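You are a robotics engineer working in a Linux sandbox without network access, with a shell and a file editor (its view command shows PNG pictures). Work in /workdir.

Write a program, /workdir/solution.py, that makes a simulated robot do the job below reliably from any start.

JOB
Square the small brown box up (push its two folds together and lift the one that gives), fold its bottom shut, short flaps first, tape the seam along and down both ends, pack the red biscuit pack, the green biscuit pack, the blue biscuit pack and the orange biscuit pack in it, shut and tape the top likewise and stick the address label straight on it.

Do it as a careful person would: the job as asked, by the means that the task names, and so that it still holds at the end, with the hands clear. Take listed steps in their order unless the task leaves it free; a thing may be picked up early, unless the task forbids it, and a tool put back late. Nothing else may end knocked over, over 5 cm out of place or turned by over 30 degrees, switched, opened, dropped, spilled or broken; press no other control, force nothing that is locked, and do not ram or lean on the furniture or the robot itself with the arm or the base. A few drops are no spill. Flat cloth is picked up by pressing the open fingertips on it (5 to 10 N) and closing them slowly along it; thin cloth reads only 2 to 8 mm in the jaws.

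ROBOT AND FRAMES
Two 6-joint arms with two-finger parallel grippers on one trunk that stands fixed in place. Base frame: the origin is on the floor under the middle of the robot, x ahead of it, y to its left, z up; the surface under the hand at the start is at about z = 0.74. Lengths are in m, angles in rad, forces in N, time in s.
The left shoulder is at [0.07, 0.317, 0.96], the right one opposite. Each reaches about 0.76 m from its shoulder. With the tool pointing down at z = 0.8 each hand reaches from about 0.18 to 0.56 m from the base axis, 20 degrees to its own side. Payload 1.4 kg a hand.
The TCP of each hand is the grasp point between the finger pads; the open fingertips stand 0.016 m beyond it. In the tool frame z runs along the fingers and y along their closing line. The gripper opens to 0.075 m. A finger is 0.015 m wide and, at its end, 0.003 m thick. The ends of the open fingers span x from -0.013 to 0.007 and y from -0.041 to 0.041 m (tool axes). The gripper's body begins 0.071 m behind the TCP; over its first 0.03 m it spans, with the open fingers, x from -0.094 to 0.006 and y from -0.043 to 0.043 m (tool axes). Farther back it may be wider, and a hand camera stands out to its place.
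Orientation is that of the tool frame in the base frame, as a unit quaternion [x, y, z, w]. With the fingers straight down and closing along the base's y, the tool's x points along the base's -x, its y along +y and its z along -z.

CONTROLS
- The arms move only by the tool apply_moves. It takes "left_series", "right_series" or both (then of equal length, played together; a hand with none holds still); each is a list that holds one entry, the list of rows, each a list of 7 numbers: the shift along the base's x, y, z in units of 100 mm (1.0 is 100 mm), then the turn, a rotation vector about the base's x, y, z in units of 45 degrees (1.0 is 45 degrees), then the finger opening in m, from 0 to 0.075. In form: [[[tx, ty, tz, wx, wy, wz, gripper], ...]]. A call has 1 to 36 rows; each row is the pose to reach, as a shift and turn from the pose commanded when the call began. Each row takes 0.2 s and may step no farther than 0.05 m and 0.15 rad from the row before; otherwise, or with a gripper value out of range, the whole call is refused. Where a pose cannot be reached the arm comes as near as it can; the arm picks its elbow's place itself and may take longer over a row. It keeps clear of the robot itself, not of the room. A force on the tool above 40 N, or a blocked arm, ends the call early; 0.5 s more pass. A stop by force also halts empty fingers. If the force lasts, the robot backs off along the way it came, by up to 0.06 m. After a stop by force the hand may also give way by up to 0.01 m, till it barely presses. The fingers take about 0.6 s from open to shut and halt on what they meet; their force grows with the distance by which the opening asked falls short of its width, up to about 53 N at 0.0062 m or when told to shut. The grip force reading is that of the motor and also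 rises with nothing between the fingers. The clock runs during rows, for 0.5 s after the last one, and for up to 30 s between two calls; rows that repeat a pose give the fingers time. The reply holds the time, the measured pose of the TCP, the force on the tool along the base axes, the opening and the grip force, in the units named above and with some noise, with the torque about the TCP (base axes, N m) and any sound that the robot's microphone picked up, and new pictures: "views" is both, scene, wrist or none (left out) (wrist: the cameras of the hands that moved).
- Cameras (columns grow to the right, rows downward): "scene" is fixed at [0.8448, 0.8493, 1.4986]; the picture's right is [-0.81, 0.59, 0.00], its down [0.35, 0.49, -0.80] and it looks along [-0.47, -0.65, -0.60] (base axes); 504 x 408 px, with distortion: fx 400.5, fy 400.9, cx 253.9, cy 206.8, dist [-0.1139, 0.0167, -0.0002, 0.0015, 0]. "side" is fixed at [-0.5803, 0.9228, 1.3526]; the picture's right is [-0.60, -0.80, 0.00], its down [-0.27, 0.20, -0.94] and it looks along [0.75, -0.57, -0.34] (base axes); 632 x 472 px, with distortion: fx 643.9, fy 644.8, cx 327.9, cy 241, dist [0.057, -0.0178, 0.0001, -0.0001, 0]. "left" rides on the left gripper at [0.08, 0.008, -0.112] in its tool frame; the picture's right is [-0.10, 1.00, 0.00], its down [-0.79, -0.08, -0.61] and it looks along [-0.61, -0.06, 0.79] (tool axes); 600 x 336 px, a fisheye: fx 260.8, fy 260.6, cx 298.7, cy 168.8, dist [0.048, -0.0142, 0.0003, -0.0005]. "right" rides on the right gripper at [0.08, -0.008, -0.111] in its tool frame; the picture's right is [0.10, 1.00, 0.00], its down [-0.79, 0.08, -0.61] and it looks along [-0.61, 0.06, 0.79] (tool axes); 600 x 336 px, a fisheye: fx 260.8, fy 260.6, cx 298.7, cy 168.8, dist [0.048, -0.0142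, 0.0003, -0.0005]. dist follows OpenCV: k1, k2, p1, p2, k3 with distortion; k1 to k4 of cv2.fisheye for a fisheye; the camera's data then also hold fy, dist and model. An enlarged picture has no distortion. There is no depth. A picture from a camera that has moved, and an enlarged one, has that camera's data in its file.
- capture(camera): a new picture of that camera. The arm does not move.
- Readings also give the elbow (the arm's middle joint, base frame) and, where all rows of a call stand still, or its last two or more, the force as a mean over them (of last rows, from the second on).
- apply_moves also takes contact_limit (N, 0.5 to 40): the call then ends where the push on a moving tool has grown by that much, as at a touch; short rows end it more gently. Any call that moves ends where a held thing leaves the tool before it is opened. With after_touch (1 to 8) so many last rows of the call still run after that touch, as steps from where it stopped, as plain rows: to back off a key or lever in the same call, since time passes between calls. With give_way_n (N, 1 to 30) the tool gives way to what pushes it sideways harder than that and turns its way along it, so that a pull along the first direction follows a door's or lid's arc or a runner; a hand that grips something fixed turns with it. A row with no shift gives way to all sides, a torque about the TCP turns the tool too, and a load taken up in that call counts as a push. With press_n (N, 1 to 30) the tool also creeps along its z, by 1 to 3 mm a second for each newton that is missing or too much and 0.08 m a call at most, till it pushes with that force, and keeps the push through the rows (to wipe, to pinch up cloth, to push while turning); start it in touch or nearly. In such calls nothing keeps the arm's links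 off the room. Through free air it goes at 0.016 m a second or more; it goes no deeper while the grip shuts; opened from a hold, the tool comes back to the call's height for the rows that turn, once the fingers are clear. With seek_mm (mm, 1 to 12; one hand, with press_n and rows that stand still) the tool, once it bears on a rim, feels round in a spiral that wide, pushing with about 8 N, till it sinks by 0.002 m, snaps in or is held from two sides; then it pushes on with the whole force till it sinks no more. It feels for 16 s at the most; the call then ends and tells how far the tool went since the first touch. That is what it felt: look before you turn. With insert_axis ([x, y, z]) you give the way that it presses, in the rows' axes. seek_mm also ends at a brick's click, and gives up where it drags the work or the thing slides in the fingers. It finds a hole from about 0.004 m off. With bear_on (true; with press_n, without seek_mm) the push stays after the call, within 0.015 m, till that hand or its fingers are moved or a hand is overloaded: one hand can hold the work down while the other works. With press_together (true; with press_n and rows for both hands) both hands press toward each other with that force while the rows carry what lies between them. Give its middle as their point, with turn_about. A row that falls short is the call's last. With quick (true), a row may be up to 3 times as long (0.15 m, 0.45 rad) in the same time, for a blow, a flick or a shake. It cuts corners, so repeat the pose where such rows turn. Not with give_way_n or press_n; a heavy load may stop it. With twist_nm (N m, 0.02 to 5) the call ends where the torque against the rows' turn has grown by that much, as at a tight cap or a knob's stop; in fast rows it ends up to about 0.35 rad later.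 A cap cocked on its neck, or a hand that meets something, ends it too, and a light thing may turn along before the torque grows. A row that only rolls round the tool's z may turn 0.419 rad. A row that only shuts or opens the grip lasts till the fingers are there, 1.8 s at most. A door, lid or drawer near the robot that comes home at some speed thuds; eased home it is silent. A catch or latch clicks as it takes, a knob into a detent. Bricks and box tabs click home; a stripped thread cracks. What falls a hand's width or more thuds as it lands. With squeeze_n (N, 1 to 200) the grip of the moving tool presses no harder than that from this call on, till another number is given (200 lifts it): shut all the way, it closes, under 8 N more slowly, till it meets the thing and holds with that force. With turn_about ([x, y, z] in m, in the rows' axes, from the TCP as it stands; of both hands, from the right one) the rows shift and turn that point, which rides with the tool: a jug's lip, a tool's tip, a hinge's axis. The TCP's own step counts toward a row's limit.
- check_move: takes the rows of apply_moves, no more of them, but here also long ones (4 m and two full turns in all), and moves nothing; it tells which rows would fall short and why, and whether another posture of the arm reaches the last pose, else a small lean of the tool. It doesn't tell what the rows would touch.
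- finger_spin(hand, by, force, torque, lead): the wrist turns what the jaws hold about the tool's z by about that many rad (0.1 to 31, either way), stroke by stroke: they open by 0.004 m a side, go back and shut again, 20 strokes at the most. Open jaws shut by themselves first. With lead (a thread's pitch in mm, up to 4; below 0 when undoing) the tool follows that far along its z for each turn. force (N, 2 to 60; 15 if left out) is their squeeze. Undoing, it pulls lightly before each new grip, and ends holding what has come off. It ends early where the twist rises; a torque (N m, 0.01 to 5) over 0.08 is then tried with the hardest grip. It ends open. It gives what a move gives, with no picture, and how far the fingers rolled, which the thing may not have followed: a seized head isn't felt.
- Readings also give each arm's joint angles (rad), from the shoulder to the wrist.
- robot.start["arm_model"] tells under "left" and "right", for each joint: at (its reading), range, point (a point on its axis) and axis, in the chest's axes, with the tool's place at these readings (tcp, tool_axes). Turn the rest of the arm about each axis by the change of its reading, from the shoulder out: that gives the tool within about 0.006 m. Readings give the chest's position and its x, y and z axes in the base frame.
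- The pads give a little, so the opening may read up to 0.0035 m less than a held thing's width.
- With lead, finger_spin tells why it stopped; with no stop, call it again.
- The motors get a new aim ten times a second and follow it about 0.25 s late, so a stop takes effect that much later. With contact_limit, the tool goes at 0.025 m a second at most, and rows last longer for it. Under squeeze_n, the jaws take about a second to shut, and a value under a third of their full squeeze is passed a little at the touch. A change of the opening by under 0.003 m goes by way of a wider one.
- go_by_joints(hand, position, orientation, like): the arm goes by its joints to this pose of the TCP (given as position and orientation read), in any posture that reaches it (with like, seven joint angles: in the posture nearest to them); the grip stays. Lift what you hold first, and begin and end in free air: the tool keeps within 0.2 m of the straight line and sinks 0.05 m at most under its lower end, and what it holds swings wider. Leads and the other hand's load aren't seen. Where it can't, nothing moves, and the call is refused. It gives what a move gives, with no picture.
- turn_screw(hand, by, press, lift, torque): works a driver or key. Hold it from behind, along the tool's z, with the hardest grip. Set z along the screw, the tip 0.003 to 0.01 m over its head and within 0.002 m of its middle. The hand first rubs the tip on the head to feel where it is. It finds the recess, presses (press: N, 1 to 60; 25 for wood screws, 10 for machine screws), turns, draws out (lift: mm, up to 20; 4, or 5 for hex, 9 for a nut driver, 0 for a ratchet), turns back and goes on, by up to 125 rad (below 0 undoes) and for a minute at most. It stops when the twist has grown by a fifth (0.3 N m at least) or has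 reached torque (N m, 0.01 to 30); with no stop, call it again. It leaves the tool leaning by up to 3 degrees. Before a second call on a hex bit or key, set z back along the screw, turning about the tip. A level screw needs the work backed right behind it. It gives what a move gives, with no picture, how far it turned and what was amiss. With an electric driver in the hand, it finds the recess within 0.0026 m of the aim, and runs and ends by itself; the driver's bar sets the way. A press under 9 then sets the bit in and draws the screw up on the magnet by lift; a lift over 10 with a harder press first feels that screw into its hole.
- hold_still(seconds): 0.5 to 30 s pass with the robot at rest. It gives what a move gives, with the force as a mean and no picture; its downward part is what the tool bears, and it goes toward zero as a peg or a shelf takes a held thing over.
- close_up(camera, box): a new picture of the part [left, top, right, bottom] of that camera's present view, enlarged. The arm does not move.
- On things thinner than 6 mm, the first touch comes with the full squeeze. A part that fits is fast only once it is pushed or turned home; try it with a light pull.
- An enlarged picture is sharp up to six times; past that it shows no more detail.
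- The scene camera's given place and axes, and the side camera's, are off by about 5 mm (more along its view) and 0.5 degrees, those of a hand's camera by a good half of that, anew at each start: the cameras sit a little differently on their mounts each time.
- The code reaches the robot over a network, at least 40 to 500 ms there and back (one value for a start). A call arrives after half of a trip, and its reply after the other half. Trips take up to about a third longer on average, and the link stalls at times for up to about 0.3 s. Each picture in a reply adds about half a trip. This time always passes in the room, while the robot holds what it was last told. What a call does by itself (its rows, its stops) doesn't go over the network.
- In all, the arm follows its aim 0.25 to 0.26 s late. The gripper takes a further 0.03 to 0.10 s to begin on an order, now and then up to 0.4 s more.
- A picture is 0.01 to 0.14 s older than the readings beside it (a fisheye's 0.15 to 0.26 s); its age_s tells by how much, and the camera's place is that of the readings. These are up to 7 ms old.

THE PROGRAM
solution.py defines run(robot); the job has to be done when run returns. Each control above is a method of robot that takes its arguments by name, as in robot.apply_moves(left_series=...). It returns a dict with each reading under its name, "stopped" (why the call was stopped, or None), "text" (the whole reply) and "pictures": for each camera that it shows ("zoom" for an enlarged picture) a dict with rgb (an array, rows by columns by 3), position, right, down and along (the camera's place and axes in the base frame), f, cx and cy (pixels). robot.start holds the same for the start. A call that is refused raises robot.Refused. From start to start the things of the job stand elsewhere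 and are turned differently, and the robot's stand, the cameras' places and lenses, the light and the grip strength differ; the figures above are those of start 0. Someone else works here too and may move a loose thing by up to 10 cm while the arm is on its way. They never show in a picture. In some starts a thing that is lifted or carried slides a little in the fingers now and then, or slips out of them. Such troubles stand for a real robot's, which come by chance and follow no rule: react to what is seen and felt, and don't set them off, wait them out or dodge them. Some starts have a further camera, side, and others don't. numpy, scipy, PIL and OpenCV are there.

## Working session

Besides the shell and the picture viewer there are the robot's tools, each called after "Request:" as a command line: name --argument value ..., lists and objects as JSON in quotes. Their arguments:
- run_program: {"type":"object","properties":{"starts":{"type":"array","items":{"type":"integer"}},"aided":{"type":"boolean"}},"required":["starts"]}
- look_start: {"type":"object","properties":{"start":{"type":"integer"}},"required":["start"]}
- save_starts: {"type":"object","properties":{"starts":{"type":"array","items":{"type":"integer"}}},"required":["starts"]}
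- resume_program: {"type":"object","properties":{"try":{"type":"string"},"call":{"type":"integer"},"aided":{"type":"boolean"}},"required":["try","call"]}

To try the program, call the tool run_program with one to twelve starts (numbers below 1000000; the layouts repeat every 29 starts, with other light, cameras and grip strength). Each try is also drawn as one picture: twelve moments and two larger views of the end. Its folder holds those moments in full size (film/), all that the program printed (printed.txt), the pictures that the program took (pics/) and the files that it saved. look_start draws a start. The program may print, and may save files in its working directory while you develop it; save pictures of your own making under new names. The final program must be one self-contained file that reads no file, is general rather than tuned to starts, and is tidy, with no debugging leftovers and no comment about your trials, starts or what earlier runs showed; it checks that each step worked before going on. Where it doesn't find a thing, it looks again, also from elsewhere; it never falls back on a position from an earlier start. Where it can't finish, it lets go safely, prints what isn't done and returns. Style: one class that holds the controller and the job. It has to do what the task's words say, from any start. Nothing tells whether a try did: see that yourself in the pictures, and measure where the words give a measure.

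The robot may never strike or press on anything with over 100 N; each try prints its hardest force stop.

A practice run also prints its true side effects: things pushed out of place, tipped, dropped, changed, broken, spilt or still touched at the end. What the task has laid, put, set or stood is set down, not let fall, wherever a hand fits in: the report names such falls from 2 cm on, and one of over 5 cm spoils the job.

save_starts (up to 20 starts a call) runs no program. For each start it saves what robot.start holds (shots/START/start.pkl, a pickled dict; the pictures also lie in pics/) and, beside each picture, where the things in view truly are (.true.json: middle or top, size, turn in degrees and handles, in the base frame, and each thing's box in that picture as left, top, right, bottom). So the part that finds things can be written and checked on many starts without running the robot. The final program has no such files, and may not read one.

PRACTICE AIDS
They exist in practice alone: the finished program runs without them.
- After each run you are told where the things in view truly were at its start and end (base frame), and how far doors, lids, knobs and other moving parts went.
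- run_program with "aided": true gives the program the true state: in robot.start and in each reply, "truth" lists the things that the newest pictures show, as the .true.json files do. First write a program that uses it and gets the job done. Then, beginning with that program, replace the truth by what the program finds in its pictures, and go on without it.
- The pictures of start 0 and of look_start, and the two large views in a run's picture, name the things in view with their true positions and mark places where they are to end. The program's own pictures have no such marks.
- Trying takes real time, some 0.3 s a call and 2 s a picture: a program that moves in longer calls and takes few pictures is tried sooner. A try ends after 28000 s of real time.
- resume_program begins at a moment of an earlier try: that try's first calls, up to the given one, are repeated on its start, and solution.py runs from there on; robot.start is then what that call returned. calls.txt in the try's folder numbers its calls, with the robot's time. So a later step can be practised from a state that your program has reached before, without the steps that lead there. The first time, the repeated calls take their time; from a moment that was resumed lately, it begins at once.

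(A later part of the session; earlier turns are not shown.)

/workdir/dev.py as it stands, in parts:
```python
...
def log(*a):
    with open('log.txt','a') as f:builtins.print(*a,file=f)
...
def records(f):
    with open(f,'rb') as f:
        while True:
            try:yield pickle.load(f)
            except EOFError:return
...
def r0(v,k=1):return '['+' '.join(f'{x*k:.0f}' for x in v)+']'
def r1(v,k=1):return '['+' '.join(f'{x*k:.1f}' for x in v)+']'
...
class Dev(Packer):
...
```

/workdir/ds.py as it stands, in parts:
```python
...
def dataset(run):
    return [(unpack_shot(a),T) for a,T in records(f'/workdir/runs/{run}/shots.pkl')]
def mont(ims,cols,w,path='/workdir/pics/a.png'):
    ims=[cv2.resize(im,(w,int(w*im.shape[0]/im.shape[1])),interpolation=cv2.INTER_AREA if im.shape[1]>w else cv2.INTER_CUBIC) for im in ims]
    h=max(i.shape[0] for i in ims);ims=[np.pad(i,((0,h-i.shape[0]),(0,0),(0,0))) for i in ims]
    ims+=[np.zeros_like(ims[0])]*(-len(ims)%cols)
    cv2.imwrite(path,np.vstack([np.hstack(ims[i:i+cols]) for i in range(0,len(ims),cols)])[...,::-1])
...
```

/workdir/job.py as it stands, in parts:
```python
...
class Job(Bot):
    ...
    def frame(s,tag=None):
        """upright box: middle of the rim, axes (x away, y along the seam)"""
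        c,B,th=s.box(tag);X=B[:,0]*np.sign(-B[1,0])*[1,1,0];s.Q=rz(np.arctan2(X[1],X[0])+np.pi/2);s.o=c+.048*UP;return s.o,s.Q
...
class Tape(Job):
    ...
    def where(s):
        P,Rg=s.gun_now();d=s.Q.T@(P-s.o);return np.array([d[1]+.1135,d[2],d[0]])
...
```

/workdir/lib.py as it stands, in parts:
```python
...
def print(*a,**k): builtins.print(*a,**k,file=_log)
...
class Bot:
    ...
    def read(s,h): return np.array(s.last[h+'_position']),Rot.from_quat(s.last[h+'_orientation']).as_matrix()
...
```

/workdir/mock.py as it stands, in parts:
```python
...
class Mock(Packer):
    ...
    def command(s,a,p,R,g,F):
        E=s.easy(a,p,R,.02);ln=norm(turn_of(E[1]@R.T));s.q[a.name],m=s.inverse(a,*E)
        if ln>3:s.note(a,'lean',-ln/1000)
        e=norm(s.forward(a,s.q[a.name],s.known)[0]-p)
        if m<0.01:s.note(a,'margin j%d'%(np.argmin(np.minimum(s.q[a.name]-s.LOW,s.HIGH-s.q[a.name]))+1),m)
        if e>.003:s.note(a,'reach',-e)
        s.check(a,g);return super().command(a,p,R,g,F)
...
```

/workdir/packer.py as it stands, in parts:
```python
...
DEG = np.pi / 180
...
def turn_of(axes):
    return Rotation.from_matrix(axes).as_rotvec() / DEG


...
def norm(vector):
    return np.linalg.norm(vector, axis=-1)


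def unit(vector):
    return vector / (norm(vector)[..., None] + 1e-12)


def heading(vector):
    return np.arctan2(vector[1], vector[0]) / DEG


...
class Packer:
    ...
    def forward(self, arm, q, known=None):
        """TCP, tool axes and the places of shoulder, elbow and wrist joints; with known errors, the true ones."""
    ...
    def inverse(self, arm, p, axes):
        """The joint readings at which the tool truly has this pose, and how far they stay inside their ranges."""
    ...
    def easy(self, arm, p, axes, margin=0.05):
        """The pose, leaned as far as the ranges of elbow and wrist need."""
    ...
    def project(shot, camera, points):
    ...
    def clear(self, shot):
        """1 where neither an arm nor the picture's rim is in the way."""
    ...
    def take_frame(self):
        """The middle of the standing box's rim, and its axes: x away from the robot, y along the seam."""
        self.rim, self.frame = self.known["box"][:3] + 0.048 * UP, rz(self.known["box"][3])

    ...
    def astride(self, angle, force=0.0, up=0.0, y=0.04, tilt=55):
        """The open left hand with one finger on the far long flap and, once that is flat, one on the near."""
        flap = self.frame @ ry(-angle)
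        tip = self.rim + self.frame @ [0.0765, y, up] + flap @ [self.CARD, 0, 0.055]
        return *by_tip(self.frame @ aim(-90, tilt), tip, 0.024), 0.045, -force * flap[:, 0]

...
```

```bash
cd /workdir; grep -E "RETRY|FAILED|injected|slid|shove" runs/077_start*/log.txt | cut -c10-200; echo; grep -A200 "^== 13" runs/077_start23/log.txt | grep -v "find \(gun\)" | cut -c1-150 | head -90
```

```text
start1/log.txt:  injected shove (0.03, -0.075) 20
start1/log.txt:FAILED TypeError('<run_path>.Packer.attempt() argument after ** must be a mapping, not numpy.ndarray') ['attempt:1982']
start21/log.txt:RETRY [415] stopped in row 9 (left hand): the held thing left the tool; the comman pack:1616 bring_near:1554 go:312 move:1869
start23/log.txt:RETRY [582] the tape does not run from end to end seal:1478
start23/log.txt:RETRY [694] the tape does not run from end to end seal:1478
start23/log.txt:RETRY [806] the tape does not run from end to end seal:1478
start23/log.txt:RETRY [918] the tape does not run from end to end seal:1478
start23/log.txt:FAILED RuntimeError('giving up after four tries') ['attempt:1982', 'attempt:1747']
start27/log.txt:RETRY [164] stopped in row 12 (left hand): the arm was blocked (hand on something  seal:1465 fold_longs:1246 flatten_far:1224 go:312
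start27/log.txt:RETRY [186] stopped in row 10 (left hand): the arm was blocked (hand on something  seal:1465 fold_longs:1240 flatten_far:1224 go:312
start27/log.txt:RETRY [208] stopped in row 9 (left hand): the arm was blocked (hand on something o seal:1465 fold_longs:1240 flatten_far:1224 go:312
start27/log.txt:RETRY [279] the roller is stuck seal:1471 tape_seam:1917 tape_seam:1397 roll:1919
start27/log.txt:FAILED RuntimeError('giving up after four tries') ['attempt:1982', 'attempt:1747']
start8/log.txt:  injected shove (-0.02, 0.08) -15
start8/log.txt:FAILED TypeError('<run_path>.Packer.attempt() argument after ** must be a mapping, not numpy.ndarray') ['attempt:1982']

== 13 shut and tape the top call 454 t=765
  [462] find box slr 0.82 2s at [391 16 790] ypr [25 -0 -0] rack 1 up [0 62 -0 65]
  [473] find box slr 0.80 1s at [428 1 790] ypr [55 0 -0] rack 0 up [55 85 2 88]
  [478] find box slr 0.80 1s at [441 10 790] ypr [61 0 0] rack 0 up [55 85 3 88]
  [487] find box slr 0.83 1s at [443 20 790] ypr [64 0 0] rack 1 up [31 90 91 91]
  [495] find box slr 0.74 1s at [444 20 789] ypr [64 0 -0] rack 0 up [89 88 87 88]
  -- fetch_gun call 495
  -- tape_seam call 512
  [522] TEXT ['heard: rip']
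  [523] TEXT ['heard: rip']
  [525] TEXT ['heard: rip']
  [531] TEXT ['heard: rip']
  [536] TEXT ['heard: rip']
  [537] TEXT ['heard: rip']
  [538] TEXT ['heard: rip']
  [539] TEXT ['heard: rip, rip']
  [540] TEXT ['heard: rip']
  [541] TEXT ['heard: rip']
  [548] TEXT ['heard: rip']
  [551] TEXT ['heard: rip']
  [552] TEXT ['heard: snap']
  [575] find box slr 0.77 2s at [442 20 790] ypr [64 0 0] rack 1 up [89 89 89 89]
  seam False taped True rrrrrrrrrrs
RETRY [582] the tape does not run from end to end seal:1478
  [594] find box sslr 0.00 (best 0.52) 6s at [442 20 790] ypr [64 0 0] rack 0 up [0 0 0 0]
  [594] find box sslr 0.00 (best 0.53) 4s at [442 20 790] ypr [64 0 0] rack 0 up [0 30 0 30]
  [594] find box sslr 0.55 5s at [443 17 790] ypr [64 -0 -0] rack -1 up [-11 80 -5 62]
  [594] find box sslr 0.57 4s at [443 18 790] ypr [64 -0 -0] rack -1 up [41 85 -7 74]
  [594] find box sslr 0.66 4s at [441 18 791] ypr [64 -0 0] rack 0 up [42 83 72 85]
  [594] find box sslr 0.70 3s at [442 20 790] ypr [65 -0 0] rack -0 up [65 88 71 86]
  [594] find box sslr 0.78 0s at [442 19 790] ypr [65 -0 0] rack -0 up [91 89 90 89]
  seam False taped True rrrrrrrrrrs
  [608] find box slr 0.66 1s at [439 23 790] ypr [64 -0 -0] rack 1 up [82 88 88 88]
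  -- fetch_gun call 608
  -- tape_seam call 624
  [634] TEXT ['heard: rip']
  [635] TEXT ['heard: rip']
  [637] TEXT ['heard: rip']
  [641] TEXT ['heard: rip']
  [643] TEXT ['heard: rip']
  [648] TEXT ['heard: rip']
  [649] TEXT ['heard: rip, rip']
  [650] TEXT ['heard: rip']
  [651] TEXT ['heard: rip, rip']
  [652] TEXT ['heard: rip']
  [653] TEXT ['heard: rip']
  [660] TEXT ['heard: rip']
  [661] TEXT ['heard: rip']
  [663] TEXT ['heard: rip']
  [664] TEXT ['heard: snap']
  [687] find box slr 0.75 2s at [442 19 790] ypr [64 0 0] rack 1 up [89 89 89 89]
  seam False taped True rrrrrrrrrrrrrs
RETRY [694] the tape does not run from end to end seal:1478
  [706] find box sslr 0.00 (best 0.51) 8s at [442 19 790] ypr [64 0 0] rack 0 up [0 0 0 0]
  [706] find box sslr 0.00 (best 0.53) 6s at [442 19 790] ypr [64 0 0] rack 0 up [0 30 0 30]
  [706] find box sslr 0.56 6s at [444 18 789] ypr [64 0 0] rack -1 up [-15 80 -6 62]
  [706] find box sslr 0.57 5s at [444 15 790] ypr [64 -0 0] rack -1 up [40 85 -4 84]
  [706] find box sslr 0.68 4s at [442 18 791] ypr [65 -0 0] rack 0 up [43 86 72 87]
  [706] find box sslr 0.68 4s at [444 18 790] ypr [64 0 0] rack -0 up [65 87 71 86]
  [706] find box sslr 0.79 0s at [442 19 790] ypr [65 -0 0] rack -0 up [91 89 89 89]
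  seam False taped True rrrrrrrrrrrrrs
  [720] find box slr 0.66 2s at [440 22 790] ypr [65 -0 -0] rack 1 up [83 88 86 88]
  -- fetch_gun call 720
  -- tape_seam call 736
  [746] TEXT ['heard: rip']
  [747] TEXT ['heard: rip']
  [749] TEXT ['heard: rip']
  [755] TEXT ['heard: rip']
  [760] TEXT ['heard: rip']
  [761] TEXT ['heard: rip, rip']
  [762] TEXT ['heard: rip']
  [763] TEXT ['heard: rip, rip']
  [764] TEXT ['heard: rip']
  [765] TEXT ['heard: rip']
  [772] TEXT ['heard: rip']
  [775] TEXT ['heard: rip']
  [776] TEXT ['heard: snap']
  [799] find box slr 0.79 1s at [443 18 790] ypr [65 -0 0] rack 1 up [89 89 89 89]
  seam False taped True rrrrrrrrrrrs
RETRY [806] the tape does not run from end to end seal:1478
  [818] find box sslr 0.00 (best 0.53) 8s at [443 18 790] ypr [65 0 0] rack 0 up [0 0 0 0]
  [818] find box sslr 0.00 (best 0.52) 6s at [443 18 790] ypr [65 0 0] rack 0 up [0 30 0 30]
  [818] find box sslr 0.56 5s at [443 19 790] ypr [65 0 0] rack 0 up [-8 82 -6 62]
  [818] find box sslr 0.60 4s at [443 19 790] ypr [66 -0 0] rack 0 up [39 85 -5 80]
  [818] find box sslr 0.69 4s at [443 19 790] ypr [66 -0 0] rack 0 up [40 85 72 86]
  [818] find box sslr 0.64 4s at [443 19 790] ypr [65 0 0] rack 0 up [65 83 49 88]
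  [818] find box sslr 0.82 0s at [443 19 790] ypr [65 0 0] rack 1 up [89 89 89 89]
  seam False taped True rrrrrrrrrrrs
  [832] find box slr 0.64 2s at [441 20 790] ypr [65 -0 -0] rack 1 up [83 88 86 88]
  -- fetch_gun call 832
```

```bash
cd /workdir && grep -A200 "^== 5" runs/077_start27/log.txt | cut -c1-220 | head -50; tail -25 runs/077_start27/roll.txt | cut -c1-120; tail -22 runs/077_start27/moves.txt | cut -c1-170
```

```text
== 5 shut and tape the bottom call 135 t=230
  [143] find box slr 0.78 1s at [407 25 863] ypr [27 0 0] rack -1 up [-1 61 1 60]
  [153] find box slr 0.57 1s at [439 7 863] ypr [60 -1 -0] rack -3 up [41 87 -2 86]
  [162] find box slr 0.79 1s at [442 7 861] ypr [62 0 0] rack -0 up [29 90 90 91]
  [164] TEXT ['stopped in row 12 (left hand): the arm was blocked (hand on something outside); the commanded pose is now the measured one']
RETRY [164] stopped in row 12 (left hand): the arm was blocked (hand on something  seal:1465 fold_longs:1246 flatten_far:1224 go:312
  [176] find box sslr 0.65 6s at [437 5 863] ypr [64 -0 0] rack 0 up [16 6 1 11]
  [176] find box sslr 0.65 4s at [437 4 863] ypr [64 -0 0] rack 0 up [15 33 1 34]
  [176] find box sslr 0.69 4s at [436 5 863] ypr [64 -0 0] rack 0 up [15 63 1 64]
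  [176] find box sslr 0.73 4s at [437 5 863] ypr [63 -0 0] rack 0 up [46 76 3 85]
  [176] find box sslr 0.76 4s at [437 5 863] ypr [63 -0 0] rack 1 up [45 89 52 85]
  [176] find box sslr 0.80 1s at [437 5 863] ypr [64 -0 0] rack 0 up [46 85 52 93]
  [176] find box sslr 0.71 4s at [437 5 863] ypr [64 -0 -0] rack 0 up [89 89 86 90]
  [184] find box slr 0.78 1s at [440 8 862] ypr [64 -0 0] rack 0 up [45 90 91 90]
  [186] TEXT ['stopped in row 10 (left hand): the arm was blocked (hand on something outside); the commanded pose is now the measured one']
RETRY [186] stopped in row 10 (left hand): the arm was blocked (hand on something  seal:1465 fold_longs:1240 flatten_far:1224 go:312
  [198] find box sslr 0.60 7s at [440 5 863] ypr [64 -0 0] rack 1 up [14 7 -6 -4]
  [198] find box sslr 0.63 5s at [440 5 863] ypr [64 -0 0] rack 1 up [14 8 -6 32]
  [198] find box sslr 0.64 5s at [440 4 863] ypr [64 -0 0] rack 1 up [13 66 -5 61]
  [198] find box sslr 0.71 4s at [440 4 863] ypr [64 -0 0] rack 1 up [49 78 -4 84]
  [198] find box sslr 0.79 1s at [440 4 863] ypr [64 -0 0] rack 1 up [49 89 52 88]
  [198] find box sslr 0.79 1s at [440 4 863] ypr [64 -0 0] rack 1 up [49 87 52 92]
  [198] find box sslr 0.69 4s at [440 5 863] ypr [64 -0 0] rack 0 up [91 88 86 86]
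  [206] find box slr 0.79 1s at [445 8 862] ypr [65 -0 0] rack 1 up [49 90 91 90]
  [208] TEXT ['stopped in row 9 (left hand): the arm was blocked (hand on something outside); the commanded pose is now the measured one']
RETRY [208] stopped in row 9 (left hand): the arm was blocked (hand on something o seal:1465 fold_longs:1240 flatten_far:1224 go:312
  [220] find box sslr 0.61 5s at [447 5 863] ypr [65 -0 0] rack 0 up [11 1 -9 0]
  [220] find box sslr 0.65 4s at [447 4 863] ypr [65 -0 0] rack 0 up [11 33 -8 36]
  [220] find box sslr 0.70 4s at [447 5 863] ypr [65 -0 0] rack 0 up [12 68 -8 61]
  [220] find box sslr 0.74 4s at [447 4 863] ypr [65 -0 0] rack 0 up [50 79 -8 88]
  [220] find box sslr 0.81 0s at [447 5 863] ypr [65 -0 0] rack 0 up [50 84 52 89]
  [220] find box sslr 0.79 0s at [446 5 863] ypr [65 -0 0] rack 0 up [51 86 53 90]
  [220] find box sslr 0.74 4s at [447 5 863] ypr [65 -0 0] rack 0 up [91 88 86 89]
  [228] find box slr 0.72 3s at [432 29 864] ypr [67 -0 0] rack -0 up [51 84 52 89]
  [236] find box slr 0.81 1s at [435 31 862] ypr [67 -0 0] rack 0 up [50 90 91 91]
  [244] find box slr 0.77 1s at [434 33 862] ypr [67 0 0] rack 0 up [90 88 90 88]
  -- fetch_gun call 244
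  [248] find gun sr 0.76 2s at [377 -373 777] ypr [85 0 -0]
  [254] find gun rs 0.61 0s at [376 -373 880] ypr [1 0 -1]
  [259] find gun rs 0.79 0s at [478 -213 1132] ypr [-0 2 1]
  -- tape_seam call 260
  [265] find gun lrs 0.70 1s at [613 -46 1161] ypr [0 -0 1]
  [279] TEXT ['heard: rip']
RETRY [279] the roller is stuck seal:1471 tape_seam:1917 tape_seam:1397 roll:1919
FAILED RuntimeError('giving up after four tries') ['attempt:1982', 'attempt:1747']
[266] want -35 -39 s87 F(0, 0) got [-33 -43 0] miss [-1 3 -0] 
[267] want -14 -40 s87 F(0, 0) got [-21 -44 -1] miss [-1 5 1] 
[268] want -12 -40 s87 F(1.5, 0) got [-21 -43 -1] miss [-1 8 1] 
[269] want -21 -36 s87 F(6, 0) got [-16 -27 0] miss [-1 2 1] 
[270] want -21 -26 s87 F(6, 0) got [-15 -28 -0] miss [-1 3 1] 
[271] want -21 -16 s87 F(6, 0) got [-16 -16 -1] miss [-1 3 2] 
[272] want -21 -6 s87 F(6, 0) got [-16 -5 -1] miss [-1 2 2] 
[273] want -21 -2 s87 F(0, 0) got [-21 -2 -1] miss [-1 2 3] 
[274] want -25 24 s87 F(0, 0) got [-28 28 3] miss [1 -1 1] 
[277] want 4 24 s85 F(0, 0) got [-15 27 1] miss [25 -2 -2] 
[278] want 11 16 s85 F(0, 0) got [-14 25 2] miss [25 -2 -4] 
[240] fold_longs:1247 L [398 42 928] e[8 -6 1] 2° w45 F[-1 2 18]
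[245] above:1291 R [368 -328 828] e[-9 3 -3] 2° w55 F[1 0 3]
[249] close_on:748 R [379 -334 767] e[-2 -1 -4] 1° w55 F[1 -0 3]
[250] close_on:750 R [380 -334 767] e[-1 -1 -4] 1° w22 F[1 -1 5]
[251] fetch_gun:1346 R [379 -334 870] e[-2 -2 -1] 1° w22 F[-1 1 -6]
[256] fetch_gun:1348 R [496 -214 1095] e[-1 -0 -3] 1° w22 F[5 -1 -2]
[260] seal:1470 L [399 42 929] e[8 -6 1] 2° w45 F[-2 2 18]
[261] tape_seam:1382 R [626 -34 1123] e[1 1 4] 1° w22 F[-9 -2 -8]
[266] roll:1362 R [601 -21 1037] e[1 1 -4] 1° w22 F[13 2 -1]
[267] roll:1362 R [586 -18 1036] e[5 -3 -6] 1° w22 F[13 2 -1]
[268] roll:1362 R [586 -16 1037] e[6 -4 -8] 1° w22 F[5 -1 -7]
[269] roll:1362 R [583 -14 1052] e[-4 2 1] 1° w22 F[-9 -4 -8]
[270] roll:1362 R [583 -14 1052] e[-4 2 -3] 1° w22 F[-8 -5 -8]
[271] roll:1362 R [584 -15 1064] e[-4 1 -3] 1° w22 F[-8 -4 -8]
[272] roll:1362 R [584 -14 1075] e[-4 1 -2] 1° w22 F[-9 -5 -10]
[273] roll:1362 R [587 -16 1078] e[-1 -1 -2] 1° w22 F[-14 -3 -9]
[274] roll:1362 R [592 -17 1108] e[-1 -0 2] 1° w22 F[-16 -3 -10]
[275] roll:1362 R [570 -7 1102] e[11 -4 -2] 4° w22 F[14 3 1]
[276] roll:1362 R [563 -8 1109] e[18 -9 2] 6° w22 F[14 1 -0]
[277] roll:1362 R [559 -9 1110] e[24 -12 5] 7° w22 F[14 1 -1]
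[278] roll:1362 R [555 -8 1108] e[26 -14 11] 8° w22 F[14 2 0]
[279] roll:1362 R [554 -9 1101] e[28 -14 6] 8° w22 F[12 0 -1]
```

```bash
cd /workdir && cat show.py | head -20; grep -n "fold_far\|fold_near\|flatten_far\|fold_longs\|tow\|pinch_far\|fold_shorts" runs/077_start27/moves.txt | cut -d: -f2- | cut -c1-150 | head -50; echo; grep -h "flatten_far:1224" runs/077_start*/moves.txt | cut -c1-100; grep "find box" runs/077_start27/log.txt | sed -n 1,14p | cut -c1-120
```

```text
"""show.py run n [n..] : overlay of finds at those call numbers (or raw shots with r-prefix)"""
import sys
from ds import *
run=glob.glob(f'/workdir/runs/{sys.argv[1]}*')[0];args=sys.argv[2:]
cols=int(os.environ.get('C',3));w=int(os.environ.get('W',520))
S={a['n']:a for a,T in records(run+'/shots.pkl')};F=list(records(run+'/finds.pkl')) if os.path.exists(run+'/finds.pkl') else []
d=list(records(run+'/ckpt.pkl'))[-1];s=Packer.__new__(Packer);s.shapes=dict(s.SHAPES);s.__dict__.update(d);ims=[]
for a in args:
    if a[0]=='r':ims.append(unpack_shot(S[int(a[1:])])['rgb']);continue
    if a=='end':ims+=[unpack_shot(S[k])['rgb'] for k in sorted(S)[-len(s.fixed):]];continue
    f=[f for f in F if f['n']==int(a)][-1];s.known,s.things,s.slots=f['known'],f['things'],f['slots']
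    ims+=[overlay(s,unpack_shot(S[k]),[f['name']],2) for k in f['shots']]
mont(ims,min(cols,len(ims)),w)
[128] fold_shorts:1143 L [404 176 955] e[-3 1 -3] 1° w0 F[1 -0 1] R [392 -117 956] e[-6 0 -1] 2° w0 F[1 -2 2]
[129] fold_shorts:1146 L [409 105 909] e[3 0 12] 1° w0 F[-8 4 2] R [400 -41 905] e[2 6 8] 2° w0 F[-7 -4 1]
[130] fold_shorts:1149 L [410 111 945] e[4 -0 -5] 1° w0 F[8 -2 1] R [400 -54 947] e[1 0 -3] 1° w0 F[8 2 2]
[131] fold_shorts:1151 L [408 182 1028] e[1 1 -2] 1° w0 F[8 0 3] R [397 -75 1031] e[-1 -1 1] 1° w0 F[-2 0 -3]
[136] pinch_far:1182 L [513 178 986] e[-1 1 2] 10° w46 F[-10 -1 -3] m-0.42 R [370 -172 1032] e[1 -1 1] 1° w0 F[5 2 4]
[137] pinch_far:1184 L [509 118 957] e[-2 -0 -7] 1° w46 F[13 2 2]
[138] pinch_far:1185 L [510 118 955] e[-0 -1 -9] 1° w3 F[12 3 1]
[139] tow:1168 L [429 139 956] e[-5 0 -8] 2° w3 F[5 1 -1]
[144] fold_far:1196 R [365 54 983] e[-0 -1 -1] 0° w0 F[-9 -3 -4]
[145] fold_far:1197 R [366 56 923] e[1 1 4] 1° w0 F[0 1 6]
[146] fold_far:1198 L [400 132 942] e[-1 6 -9] 3° w3 F[-0 2 8]
[147] fold_far:1199 R [388 -146 1041] e[1 -1 0] 1° w0 F[4 0 3]
[148] fold_near:1204 L [393 127 935] e[-1 4 -8] 2° w3 F[2 1 6]
[149] tow:1168 L [374 88 945] e[2 -5 3] 2° w3 F[-2 5 2]
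[154] fold_near:1207 R [387 -96 969] e[-2 -2 -5] 2° w0 F[2 -1 3]
[155] fold_near:1208 L [375 91 938] e[-1 6 -8] 2° w3 F[-1 1 -3] R [434 -17 924] e[3 1 -1] 0° w0 F[2 -0 9]
[156] fold_near:1211 R [436 -16 923] e[4 2 -2] 1° w0 F[-1 0 11]
[157] fold_near:1212 L [324 102 979] e[-0 -0 1] 0° w30 F[4 -3 -0]
[158] flatten_far:1218 L [360 92 1021] e[3 1 -0] 1° w45 F[-4 4 -3]
[163] flatten_far:1222 L [409 63 966] e[-1 3 -4] 1° w45 F[-0 -0 3]
[164] flatten_far:1224 L [405 30 927] e[0 0 0] 0° w45 F[-1 2 1]
[177] fold_longs:1233 R [281 -259 1000] e[1 1 0] 0° w0 F[-2 -1 -2]
[178] fold_longs:1237 R [417 -51 1011] e[0 -0 -3] 1° w0 F[-7 -0 -4]
[179] fold_longs:1238 R [434 -17 924] e[3 4 -1] 1° w0 F[0 -0 12]
[180] flatten_far:1218 L [342 75 1008] e[-3 1 -7] 1° w45 F[-1 2 -1]
[185] flatten_far:1222 L [398 51 960] e[-3 1 -4] 1° w45 F[-2 -0 4]
[186] flatten_far:1224 L [399 25 927] e[0 0 0] 0° w45 F[0 0 -0]
[199] fold_longs:1233 R [282 -261 1000] e[2 -1 0] 1° w0 F[-2 1 -3]
[200] fold_longs:1237 R [419 -52 1010] e[-1 -1 -3] 1° w0 F[-9 -1 -4]
[201] fold_longs:1238 R [438 -19 924] e[3 2 -1] 1° w0 F[1 -2 11]
[202] flatten_far:1218 L [344 73 1005] e[-3 2 -9] 2° w45 F[-4 4 -2]
[207] flatten_far:1222 L [402 49 959] e[-3 2 -3] 1° w45 F[-0 -2 3]
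[208] flatten_far:1224 L [402 26 926] e[0 0 0] 0° w45 F[0 0 1]
[229] fold_longs:1233 R [279 -260 1001] e[-1 0 1] 2° w0 F[3 1 3]
[230] fold_longs:1237 R [416 -28 1012] e[0 -0 -2] 1° w0 F[-8 -1 -4]
[231] fold_longs:1238 R [431 5 925] e[3 2 -1] 1° w0 F[1 0 11]
[232] flatten_far:1218 L [332 88 1012] e[-4 -2 -2] 2° w45 F[4 -2 3]
[237] flatten_far:1222 L [389 69 958] e[-4 2 -4] 1° w45 F[-1 -1 4]
[238] flatten_far:1224 L [389 50 923] e[4 1 1] 2° w45 F[-0 1 13]
[239] flatten_far:1225 R [416 -188 992] e[1 0 2] 0° w0 F[4 -0 3]
[240] fold_longs:1247 L [398 42 928] e[8 -6 1] 2° w45 F[-1 2 18]

[169] flatten_far:1224 L [389 46 922] e[4 4 -2] 2° w45 F[-1 1 13]
[460] flatten_far:1224 L [393 37 849] e[1 3 -1] 2° w45 F[1 2 13]
[164] flatten_far:1224 L [395 42 923] e[6 8 -1] 3° w45 F[0 1 13]
[444] flatten_far:1224 L [396 35 850] e[4 7 -0] 2° w45 F[-0 1 13]
[168] flatten_far:1224 L [391 43 922] e[3 2 -1] 2° w45 F[1 1 14]
[505] flatten_far:1224 L [393 40 849] e[2 5 -1] 2° w45 F[0 1 13]
[182] flatten_far:1224 L [395 43 922] e[6 6 -0] 3° w45 F[0 2 13]
[499] flatten_far:1224 L [397 38 848] e[5 6 -1] 2° w45 F[0 2 14]
[191] flatten_far:1224 L [397 46 923] e[8 9 -1] 3° w45 F[0 2 13]
[489] flatten_far:1224 L [400 46 849] e[6 6 -2] 2° w45 F[1 1 14]
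[173] flatten_far:1224 L [388 46 923] e[5 3 0] 2° w45 F[0 2 13]
[470] flatten_far:1224 L [395 41 849] e[4 4 -1] 2° w45 F[1 2 13]
[164] flatten_far:1224 L [385 51 921] e[6 8 -1] 3° w45 F[2 2 13]
[442] flatten_far:1224 L [394 40 848] e[3 5 -1] 2° w45 F[1 1 13]
[164] flatten_far:1224 L [394 39 921] e[6 4 -2] 2° w45 F[-1 2 13]
[458] flatten_far:1224 L [395 40 848] e[5 5 -1] 2° w45 F[2 1 14]
[164] flatten_far:1224 L [405 30 927] e[0 0 0] 0° w45 F[-1 2 1]
[186] flatten_far:1224 L [399 25 927] e[0 0 0] 0° w45 F[0 0 -0]
[208] flatten_far:1224 L [402 26 926] e[0 0 0] 0° w45 F[0 0 1]
[238] flatten_far:1224 L [389 50 923] e[4 1 1] 2° w45 F[-0 1 13]
[168] flatten_far:1224 L [396 53 922] e[7 6 -1] 3° w45 F[1 2 14]
[453] flatten_far:1224 L [395 59 849] e[4 3 -1] 2° w45 F[1 1 14]
[168] flatten_far:1224 L [396 45 922] e[5 6 -1] 2° w45 F[0 2 13]
  [6] find box s 0.94 6s at [410 119 746] ypr [-12 0 0] rack -88 up [-0 -0 -0 0]
  [49] find box sslr 0.83 2s at [409 115 746] ypr [-12 0 0] rack -88 up [-0 0 -0 -0]
  [49] find box sslr 0.70 7s at [409 116 746] ypr [168 0 1] rack -88 up [0 -0 0 0]
  [54] find box slr 0.90 1s at [412 115 746] ypr [-12 0 0] rack -88 up [-0 -1 -1 -0]
  [63] find box slr 0.86 1s at [367 104 746] ypr [-4 0 0] rack -88 up [-0 -0 0 0]
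  [74] find box slr 0.89 1s at [368 124 763] ypr [-3 1 -1] rack -87 up [-0 0 0 -0]
  [79] find box slr 0.85 1s at [368 126 765] ypr [-3 1 2] rack -77 up [-0 0 -0 0]
  [90] find box slr 0.82 1s at [366 129 819] ypr [-4 0 -0] rack -6 up [-3 1 -0 1]
  [95] find box slr 0.80 1s at [365 130 819] ypr [-4 0 0] rack -6 up [-2 1 -0 1]
  [104] find box slr 0.87 1s at [428 26 864] ypr [-2 0 0] rack 3 up [-0 0 -0 -1]
  [127] find box slr 0.76 4s at [428 28 864] ypr [-2 0 -0] rack 2 up [-0 0 -0 -0]
  [135] find box slr 0.75 3s at [429 29 863] ypr [-3 0 0] rack -1 up [-1 61 2 60]
  [143] find box slr 0.78 1s at [407 25 863] ypr [27 0 0] rack -1 up [-1 61 1 60]
  [153] find box slr 0.57 1s at [439 7 863] ypr [60 -1 -0] rack -3 up [41 87 -2 86]
```

```bash
cd /workdir && cat > t_seam.py <<'EOF'
import sys
from ds import *
def seam(run,show=False):
    L=open(f'runs/{run}/log.txt').read().split('\n')
    D=dataset(run);F=list(records(f'runs/{run}/finds.pkl'));C=list(records(f'runs/{run}/ckpt.pkl'))
    s=Dev.__new__(Dev);s.__dict__.update(C[-1]);out=[]
    groups={}
    for sh,_ in D:groups.setdefault(sh['n'],sh)
    for i,l in enumerate(L):
        if l.startswith('  seam'):
            n=int([x for x in L[:i] if 'find box' in x][-1].split(']')[0].split('[')[1])
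            f=[f for f in F if f['n']==n and f['name']=='box'];f=max(f,key=lambda f:f['r']);s.known=f['known'];s.things=f['things'];s.take_frame()
            shots=[groups[k] for k in sorted(groups) if k>n][:len(s.fixed)+2]
            points=s.rim+np.array([[(x,y,s.CARD) for x in(-.011,.011,-.052,.052)] for y in np.linspace(-.095,.095,9)])@s.frame.T
            print(run,n,l);ims=[]
            for shot in shots:
                camera,rgb=s.camera(shot),cv2.blur(shot['rgb'],(3,3))+5.
                pixel=np.moveaxis(s.project(shot,camera,points),-1,0)[::-1]
                w=map_coordinates(np.log(rgb[...,0]/rgb[...,2]),pixel,order=1);clear=map_coordinates(s.clear(shot),pixel,order=0).all(1)
                if unit(camera[0]-s.rim)[2]>.45:print('  ',shot['name'],f'{unit(camera[0]-s.rim)[2]:.2f}',np.where(clear,w[:,:2].min(1)-w[:,2:].mean(1),np.nan).round(2))
                im=shot['rgb'].copy()
                for y,x in pixel.reshape(2,-1).T:cv2.circle(im,(int(x),int(y)),1,(0,255,0),-1)
                ims.append(im)
            out.append(ims)
    return out
if __name__=='__main__':
    o=seam(sys.argv[1]);mont(o[0]+o[1],len(o[0]),500)
EOF
python3 t_seam.py 077_start23
```

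```text
077_start23 278   seam True taped True rrrrrrrrrrrs
   scene 0.62 [0.69  nan  nan  nan  nan  nan  nan  nan  nan]
077_start23 575   seam False taped True rrrrrrrrrrs
   scene 0.64 [nan nan nan nan nan nan nan nan nan]
   right 0.47 [ 0.04 -0.19   nan   nan   nan   nan -0.16 -0.13 -0.23]
077_start23 594   seam False taped True rrrrrrrrrrs
   scene 0.64 [nan nan nan nan nan nan nan nan nan]
   right 0.47 [ 0.02 -0.18   nan   nan   nan   nan -0.16 -0.13 -0.24]
077_start23 687   seam False taped True rrrrrrrrrrrrrs
   scene 0.64 [nan nan nan nan nan nan nan nan nan]
   right 0.47 [ 0.02 -0.18   nan   nan   nan   nan -0.17 -0.13 -0.22]
077_start23 706   seam False taped True rrrrrrrrrrrrrs
   scene 0.64 [nan nan nan nan nan nan nan nan nan]
   right 0.47 [ 0.05 -0.17   nan   nan   nan   nan -0.17 -0.13 -0.23]
077_start23 799   seam False taped True rrrrrrrrrrrs
   scene 0.64 [nan nan nan nan nan nan nan nan nan]
   right 0.47 [ 0.04 -0.18   nan   nan   nan   nan -0.18 -0.13 -0.21]
077_start23 818   seam False taped True rrrrrrrrrrrs
   scene 0.64 [nan nan nan nan nan nan nan nan nan]
   right 0.47 [ 0.03 -0.19   nan   nan   nan   nan -0.17 -0.14 -0.24]
077_start23 911   seam False taped True rrrrrrrrrrrrs
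   scene 0.64 [nan nan nan nan nan nan nan nan nan]
   right 0.47 [ 0.05 -0.16   nan   nan   nan   nan -0.2  -0.12 -0.19]
```

View /workdir/pics/a.png

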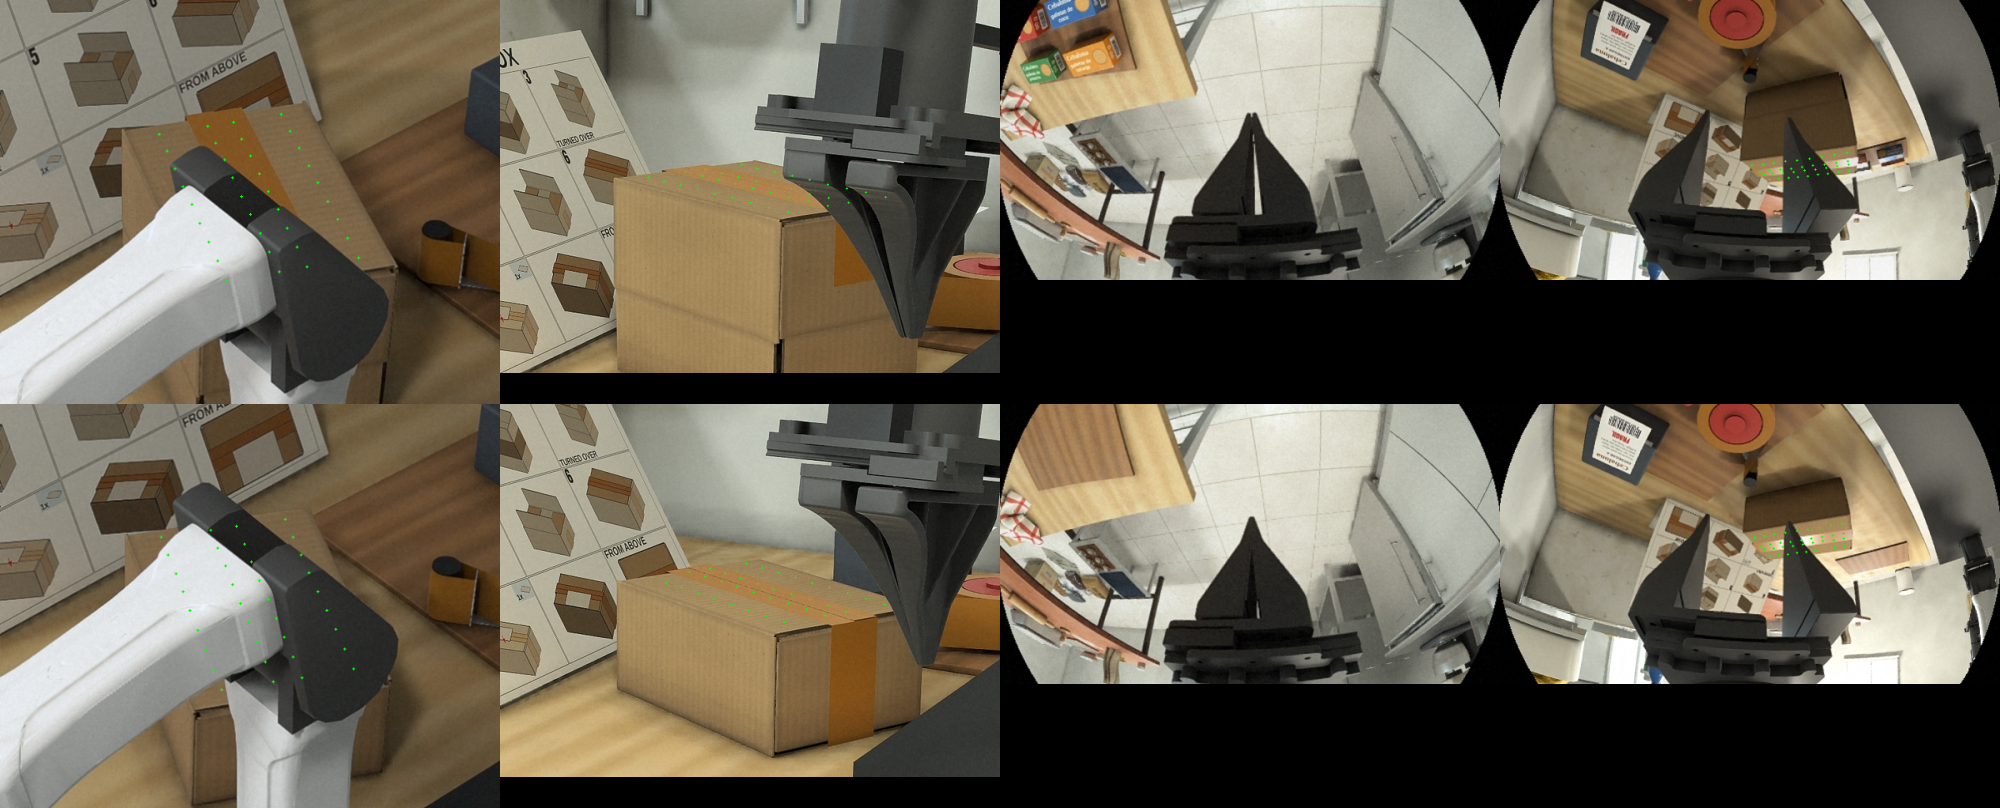

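```bash
cd /workdir && python3 - <<'EOF'
import io,contextlib,glob
from t_seam import *
for r in sorted(glob.glob('runs/077_start*')+glob.glob('runs/075_start*')):
    r=r[5:]
    if r.endswith('t23'):continue
    try:seam(r)
    except Exception as e:print(r,repr(e))
EOF
```

```text
075_start58 277   seam True taped True rrrrrrrrrrrrs
   scene 0.60 [0.64 0.7  0.81 0.79 0.71 0.66 0.64 0.67 0.67]
   side 0.91 [0.79 0.78 0.77 0.75 0.75 0.76 0.79 0.77 0.76]
075_start58 575   seam True taped True rrrrrrrrrrrrs
   scene 0.64 [0.61 0.7  0.8  0.78 0.78 0.69 0.67 0.69 0.69]
   side 0.92 [0.76 0.77 0.75 0.74 0.76 0.76 0.76 0.73 0.76]
   right 0.47 [ 0.22 -0.     nan   nan   nan   nan  0.1  -0.03 -0.23]
075_start59 250   seam True taped True rrrrrrrrrrrs
   scene 0.80 [0.44 0.43 0.44 0.46 0.46 0.45 0.45 0.48 0.48]
075_start59 550   seam True taped True rrrrrrrrrrrrrrs
   scene 0.83 [ nan  nan  nan 0.5  0.47 0.5  0.49 0.52 0.49]
   side 0.47 [0.48 0.48 0.48 0.48 0.51 0.54 0.61 0.6  0.6 ]
   right 0.47 [ 0.1  -0.1  -0.27   nan   nan   nan -0.13 -0.28 -0.33]
075_start66 251   seam True taped True rrrrrrrrrrrrrrs
   scene 0.55 [0.76 0.8  0.72 0.67 0.62 0.6  0.61 0.62 0.62]
075_start68 259   seam True taped True rrrrrrrrrrrrs
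   scene 0.82 [0.71 0.67 0.7  0.69 0.68 0.67 0.66 0.65 0.65]
075_start68 547   seam True taped True rrrrrrrrrrrs
   scene 0.85 [0.67 0.67 0.69 0.68 0.68 0.7  0.67 0.66 0.64]
   right 0.48 [ 0.09 -0.11   nan   nan   nan   nan -0.1  -0.21 -0.29]
075_start69 272   seam True taped True rrrrrrrrrrrrrs
   scene 0.74 [0.76 0.76 0.7  0.72 0.72 0.7  0.72 0.66 0.67]
075_start70 267   seam True taped True rrrrrrrrrrrs
   scene 0.63 [0.62 0.62 0.63 0.61 0.62 0.65 0.65 0.72 0.76]
075_start70 588   seam True taped True rrrrrrrrrrrrs
   scene 0.67 [0.61 0.62 0.62 0.62 0.64 0.66 0.66 0.71 0.76]
   right 0.47 [ 0.01 -0.2    nan   nan   nan   nan -0.04 -0.08 -0.17]
075_start71 287   seam True taped True rrrrrrrrrrrrs
   scene 0.85 [0.64 0.66 0.68 0.68 0.67 0.66 0.66 0.66 0.66]
075_start71 589   seam True taped True rrrrrrrrrrrrrs
   scene 0.87 [0.64 0.68 0.66 0.64 0.65 0.66 0.67 0.66 0.63]
   right 0.48 [ 0.19  0.02 -0.2    nan   nan   nan   nan -0.2  -0.3 ]
075_start72 251   seam True taped True rrrrrrrrrrrs
   scene 0.49 [0.7  0.75 0.73 0.64 0.59 0.57 0.53 0.55 0.59]
   side 0.94 [0.7  0.69 0.7  0.67 0.7  0.68 0.67 0.69 0.67]
075_start72 565   seam True taped True rrrrrrrrrrrs
   scene 0.54 [0.61 0.68 0.71 0.69 0.63 0.58 0.57 0.54 0.56]
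   side 0.94 [0.73 0.71 0.7  0.71 0.68 0.67 0.7  0.67 0.71]
   right 0.49 [-0.25 -0.41 -0.5    nan   nan   nan   nan -0.18 -0.22]
075_start75 270   seam True taped True rrrrrrrrrrrrrs
   scene 0.66 [0.73 0.72 0.7  0.71 0.72 0.69 0.73 0.7  0.74]
   side 0.95 [0.76 0.75 0.76 0.75 0.74 0.75 0.73 0.75 0.76]
075_start75 577   seam True taped True rrrrrrrrrrrs
   scene 0.70 [0.76 0.72 0.71 0.71 0.71 0.71 0.69 0.7  0.72]
   side 0.96 [0.76 0.73 0.77 0.76 0.74 0.74 0.75 0.72 0.76]
   right 0.50 [ 0.1  -0.12 -0.34   nan   nan   nan -0.12  0.09  0.14]
075_start91 258   seam True taped True rrrrrrrrrrrs
   scene 0.56 [0.44 0.44 0.45 0.44 0.46 0.45 0.47 0.47 0.5 ]
075_start91 545   seam True taped True rrrrrrrrrrrrs
   scene 0.59 [0.46 0.46 0.46 0.46 0.47 0.47 0.48 0.5  0.51]
   right 0.45 [ 0.07 -0.1    nan   nan   nan   nan -0.23 -0.39 -0.46]
077_start19 257   seam True taped True rrrrrrrrrrrrs
   scene 0.55 [0.55 0.58 0.61 0.65 0.79 0.77 0.69 0.63 0.61]
077_start19 546   seam True taped True rrrrrrrrrrs
   scene 0.59 [0.57 0.6  0.6  0.65 0.72 0.75 0.71 0.62 0.59]
   right 0.47 [ 0.05 -0.16   nan   nan   nan   nan -0.07  0.08  0.12]
077_start20 252   seam True taped True rrrrrrrrrrrrs
   scene 0.85 [0.79 0.79 0.79 0.79 0.77 0.76 0.78 0.74 0.79]
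077_start20 529   seam True taped True rrrrrrrrrrs
   scene 0.86 [0.77 0.77 0.78 0.78 0.75 0.76 0.78 0.76 0.78]
   side 0.46 [0.51 0.52 0.55 0.54 0.54 0.55 0.55 0.57 0.57]
   right 0.48 [-0.07 -0.27 -0.42   nan   nan   nan   nan -0.04 -0.08]
077_start21 253   seam True taped True rrrrrrrrrrrs
   scene 0.63 [0.48 0.49 0.49 0.49 0.51 0.48 0.54 0.52 0.53]
077_start21 589   seam True taped True rrrrrrrrrrrs
   scene 0.66 [0.47 0.45 0.46 0.49 0.48 0.5  0.5  0.54 0.53]
   right 0.47 [ 0.06 -0.15   nan   nan   nan   nan   nan -0.26 -0.39]
077_start22 270   seam True taped True rrrrrrrrrrrs
   scene 0.68 [0.56 0.52 0.55 0.54 0.53 0.54 0.58 0.59 0.56]
077_start22 584   seam True taped True rrrrrrrrrrrrrs
   scene 0.71 [0.53 0.56 0.53 0.57 0.56 0.57 0.56 0.57 0.57]
   right 0.47 [ 0.19 -0.01 -0.23   nan   nan   nan   nan -0.42 -0.49]
077_start24 261   seam True taped True rrrrrrrrrrrrs
   scene 0.85 [0.53 0.53 0.51 0.52 0.5  0.48 0.49 0.46 0.5 ]
   side 0.95 [0.67 0.71 0.66 0.68 0.7  0.69 0.69 0.72 0.69]
077_start24 556   seam True taped True rrrrrrrrrrrrrs
   scene 0.87 [0.58 0.56 0.55 0.51 0.51 0.48 0.47 0.49 0.49]
   side 0.95 [0.68 0.69 0.68 0.66 0.67 0.68 0.69 0.69 0.71]
   right 0.48 [ 0.1  -0.12   nan   nan   nan   nan  0.01  0.18  0.05]
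077_start25 252   seam True taped True rrrrrrrrrrrrs
   scene 0.65 [0.63 0.62 0.63 0.62 0.62 0.64 0.65 0.69 0.64]
077_start25 529   seam True taped True rrrrrrrrrrrrrs
   scene 0.69 [0.63 0.62 0.65 0.62 0.62 0.62 0.62 0.65 0.67]
   right 0.47 [-0.01 -0.21 -0.35   nan   nan   nan   nan -0.44 -0.55]
077_start26 252   seam True taped True rrrrrrrrrrs
   scene 0.67 [0.64 0.63 0.64 0.64 0.65 0.66 0.68 0.69 0.69]
077_start26 544   seam True taped True rrrrrrrrrrrs
   scene 0.70 [0.63 0.64 0.62 0.63 0.63 0.65 0.68 0.7  0.7 ]
   right 0.47 [-0.07 -0.26   nan   nan   nan   nan -0.11 -0.24 -0.28]
077_start28 255   seam True taped True rrrrrrrrrrrrs
   scene 0.69 [0.63 0.62 0.61 0.63 0.64 0.65 0.67 0.69 0.7 ]
077_start28 543   seam True taped True rrrrrrrrrrrrrs
   scene 0.73 [0.62 0.62 0.65 0.65 0.66 0.65 0.68 0.71 0.71]
   right 0.46 [-0.03 -0.28   nan   nan   nan   nan -0.05 -0.1  -0.21]
077_start8 255   seam True taped True rrrrrrrrrrrrs
   scene 0.79 [0.77 0.73 0.75 0.76 0.77 0.77 0.79 0.8  0.79]
```

```bash
cd /workdir && W=640 C=3 python3 show.py 077_start27 265 end; for r in 27 25 26 28; do echo $r; sed -n 1,12p runs/077_start$r/roll.txt | cut -c1-70 | paste - - ; done; python3 - <<'EOF'
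from ds import *
for r in (19,20,21,22,23,24,25,26,27,28):
    C=list(records(f'runs/077_start{r}/ckpt.pkl'));F=[f for f in records(f'runs/077_start{r}/finds.pkl') if f['name']=='box']
    L=open(f'runs/077_start{r}/moves.txt').read().split('\n');n=int([l for l in L if 'flatten_far:1222' in l][0][1:].split(']')[0])
    s=Dev.__new__(Dev);s.__dict__.update([c for c in C if c['stage']==5][0]);f=[f for f in F if f['n']<n][-1];s.known=f['known'];s.things=f['things'];s.take_frame()
    out=[]
    for F_,tilt in((6,55),(11,55),(11,28),(20,28)):
        p,R,g,force=s.astride(90,F_,tilt=tilt);s.left.trend=np.zeros(6);q=s.inverse(s.left,*s.easy(s.left,p,R,.02))[0];s.left.course=q
        a=s.forward(s.left,q)[:2];b=s.command(s.left,p,R,g,force)
        out.append(f'{norm(a[0]-b[0])*1e3:.0f}mm {norm(turn_of(a[1]@b[1].T)):.0f}°')
    print(r,r0(s.rim,1e3),f'{heading(s.frame[:,0]):.0f}',out,r0(q/DEG),'L',r1(s.known['left joints']),r0(s.known['left foot'][:3],1e3),'R',r1(s.known['right joints']))
EOF
```

```text
27
[266] want -35 -39 s87 F(0, 0) got [-33 -43 0] miss [-1 3 -0] 	[267] want -14 -40 s87 F(0, 0) got [-21 -44 -1] miss [-1 5 1] 
[268] want -12 -40 s87 F(1.5, 0) got [-21 -43 -1] miss [-1 8 1] 	[269] want -21 -36 s87 F(6, 0) got [-16 -27 0] miss [-1 2 1] 
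[270] want -21 -26 s87 F(6, 0) got [-15 -28 -0] miss [-1 3 1] 	[271] want -21 -16 s87 F(6, 0) got [-16 -16 -1] miss [-1 3 2] 
[272] want -21 -6 s87 F(6, 0) got [-16 -5 -1] miss [-1 2 2] 	[273] want -21 -2 s87 F(0, 0) got [-21 -2 -1] miss [-1 2 3] 
[274] want -25 24 s87 F(0, 0) got [-28 28 3] miss [1 -1 1] 	[277] want 4 24 s85 F(0, 0) got [-15 27 1] miss [25 -2 -2] 
[278] want 11 16 s85 F(0, 0) got [-14 25 2] miss [25 -2 -4] 	
25
[194] want -35 -39 s87 F(0, 0) got [-37 -39 1] miss [-0 6 1] 	[195] want -14 -40 s87 F(0, 0) got [-16 -40 1] miss [-0 5 0] 
[196] want -12 -40 s87 F(1.5, 0) got [-9 -41 -0] miss [-0 6 0] 	[197] want -9 -36 s87 F(6, 0) got [-3 -37 -0] miss [-0 7 0] ['heard: r
[198] want -9 -26 s87 F(6, 0) got [-2 -27 -1] miss [-0 8 1] ['heard: r	[199] want -9 -16 s87 F(6, 0) got [-2 -16 -1] miss [-0 8 2] 
[200] want -9 -6 s87 F(6, 0) got [-1 -8 -0] miss [-0 9 2] ['heard: rip	[201] want -9 -2 s87 F(0, 0) got [-8 -0 -0] miss [-0 8 2] 
[203] want -13 24 s87 F(0, 0) got [-11 20 -2] miss [-1 4 2] 	[205] want 16 24 s85 F(0, 0) got [14 21 1] miss [5 6 0] 
[206] want 23 16 s85 F(0, 0) got [23 20 4] miss [5 6 -2] 	[207] want 25 14 s85 F(0, -1.5) got [24 19 3] miss [5 6 -5] 
26
[194] want -35 -39 s87 F(0, 0) got [-37 -36 2] miss [0 5 1] 	[195] want -14 -40 s87 F(0, 0) got [-13 -42 -1] miss [0 6 2] 
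[196] want -12 -40 s87 F(1.5, 0) got [-7 -43 -0] miss [0 9 2] 	[197] want -7 -36 s87 F(6, 0) got [-1 -39 -2] miss [0 11 4] ['heard: r
[198] want -7 -26 s87 F(6, 0) got [0 -27 -1] miss [0 11 4] ['heard: ri	[199] want -7 -16 s87 F(6, 0) got [-0 -14 1] miss [0 10 4] 
[200] want -7 -6 s87 F(6, 0) got [-0 -5 0] miss [0 9 4] ['heard: rip']	[201] want -7 -2 s87 F(0, 0) got [-6 -3 -0] miss [0 10 4] 
[203] want -11 24 s87 F(0, 0) got [-10 28 1] miss [-2 -1 3] 	[205] want 18 24 s85 F(0, 0) got [20 21 3] miss [4 5 -1] 
[206] want 25 16 s85 F(0, 0) got [24 18 3] miss [5 5 -3] 	[207] want 27 14 s85 F(0, -1.5) got [25 19 3] miss [6 5 -5] 
28
[197] want -35 -39 s87 F(0, 0) got [-37 -40 1] miss [0 7 2] 	[198] want -14 -40 s87 F(0, 0) got [-15 -39 1] miss [0 7 1] 
[199] want -12 -40 s87 F(1.5, 0) got [-8 -42 1] miss [0 8 1] 	[200] want -8 -36 s87 F(6, 0) got [-1 -37 -0] miss [0 8 1] ['heard: ri
[201] want -8 -26 s87 F(6, 0) got [-0 -26 -0] miss [0 8 1] ['heard: ri	[202] want -8 -16 s87 F(6, 0) got [-0 -17 -1] miss [0 9 1] 
[203] want -8 -6 s87 F(6, 0) got [-0 -4 -0] miss [0 8 1] ['heard: rip'	[204] want -8 -2 s87 F(0, 0) got [-8 -0 -1] miss [0 6 2] 
[206] want -12 24 s87 F(0, 0) got [-11 25 -0] miss [-1 -0 2] 	[208] want 17 24 s85 F(0, 0) got [15 20 0] miss [5 5 0] 
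[209] want 24 16 s85 F(0, 0) got [25 19 4] miss [5 5 -3] 	[210] want 26 14 s85 F(0, -1.5) got [26 19 4] miss [5 5 -6] Traceback (most recent call last):
  File "<stdin>", line 5, in <module>
KeyError: 'stage'
```

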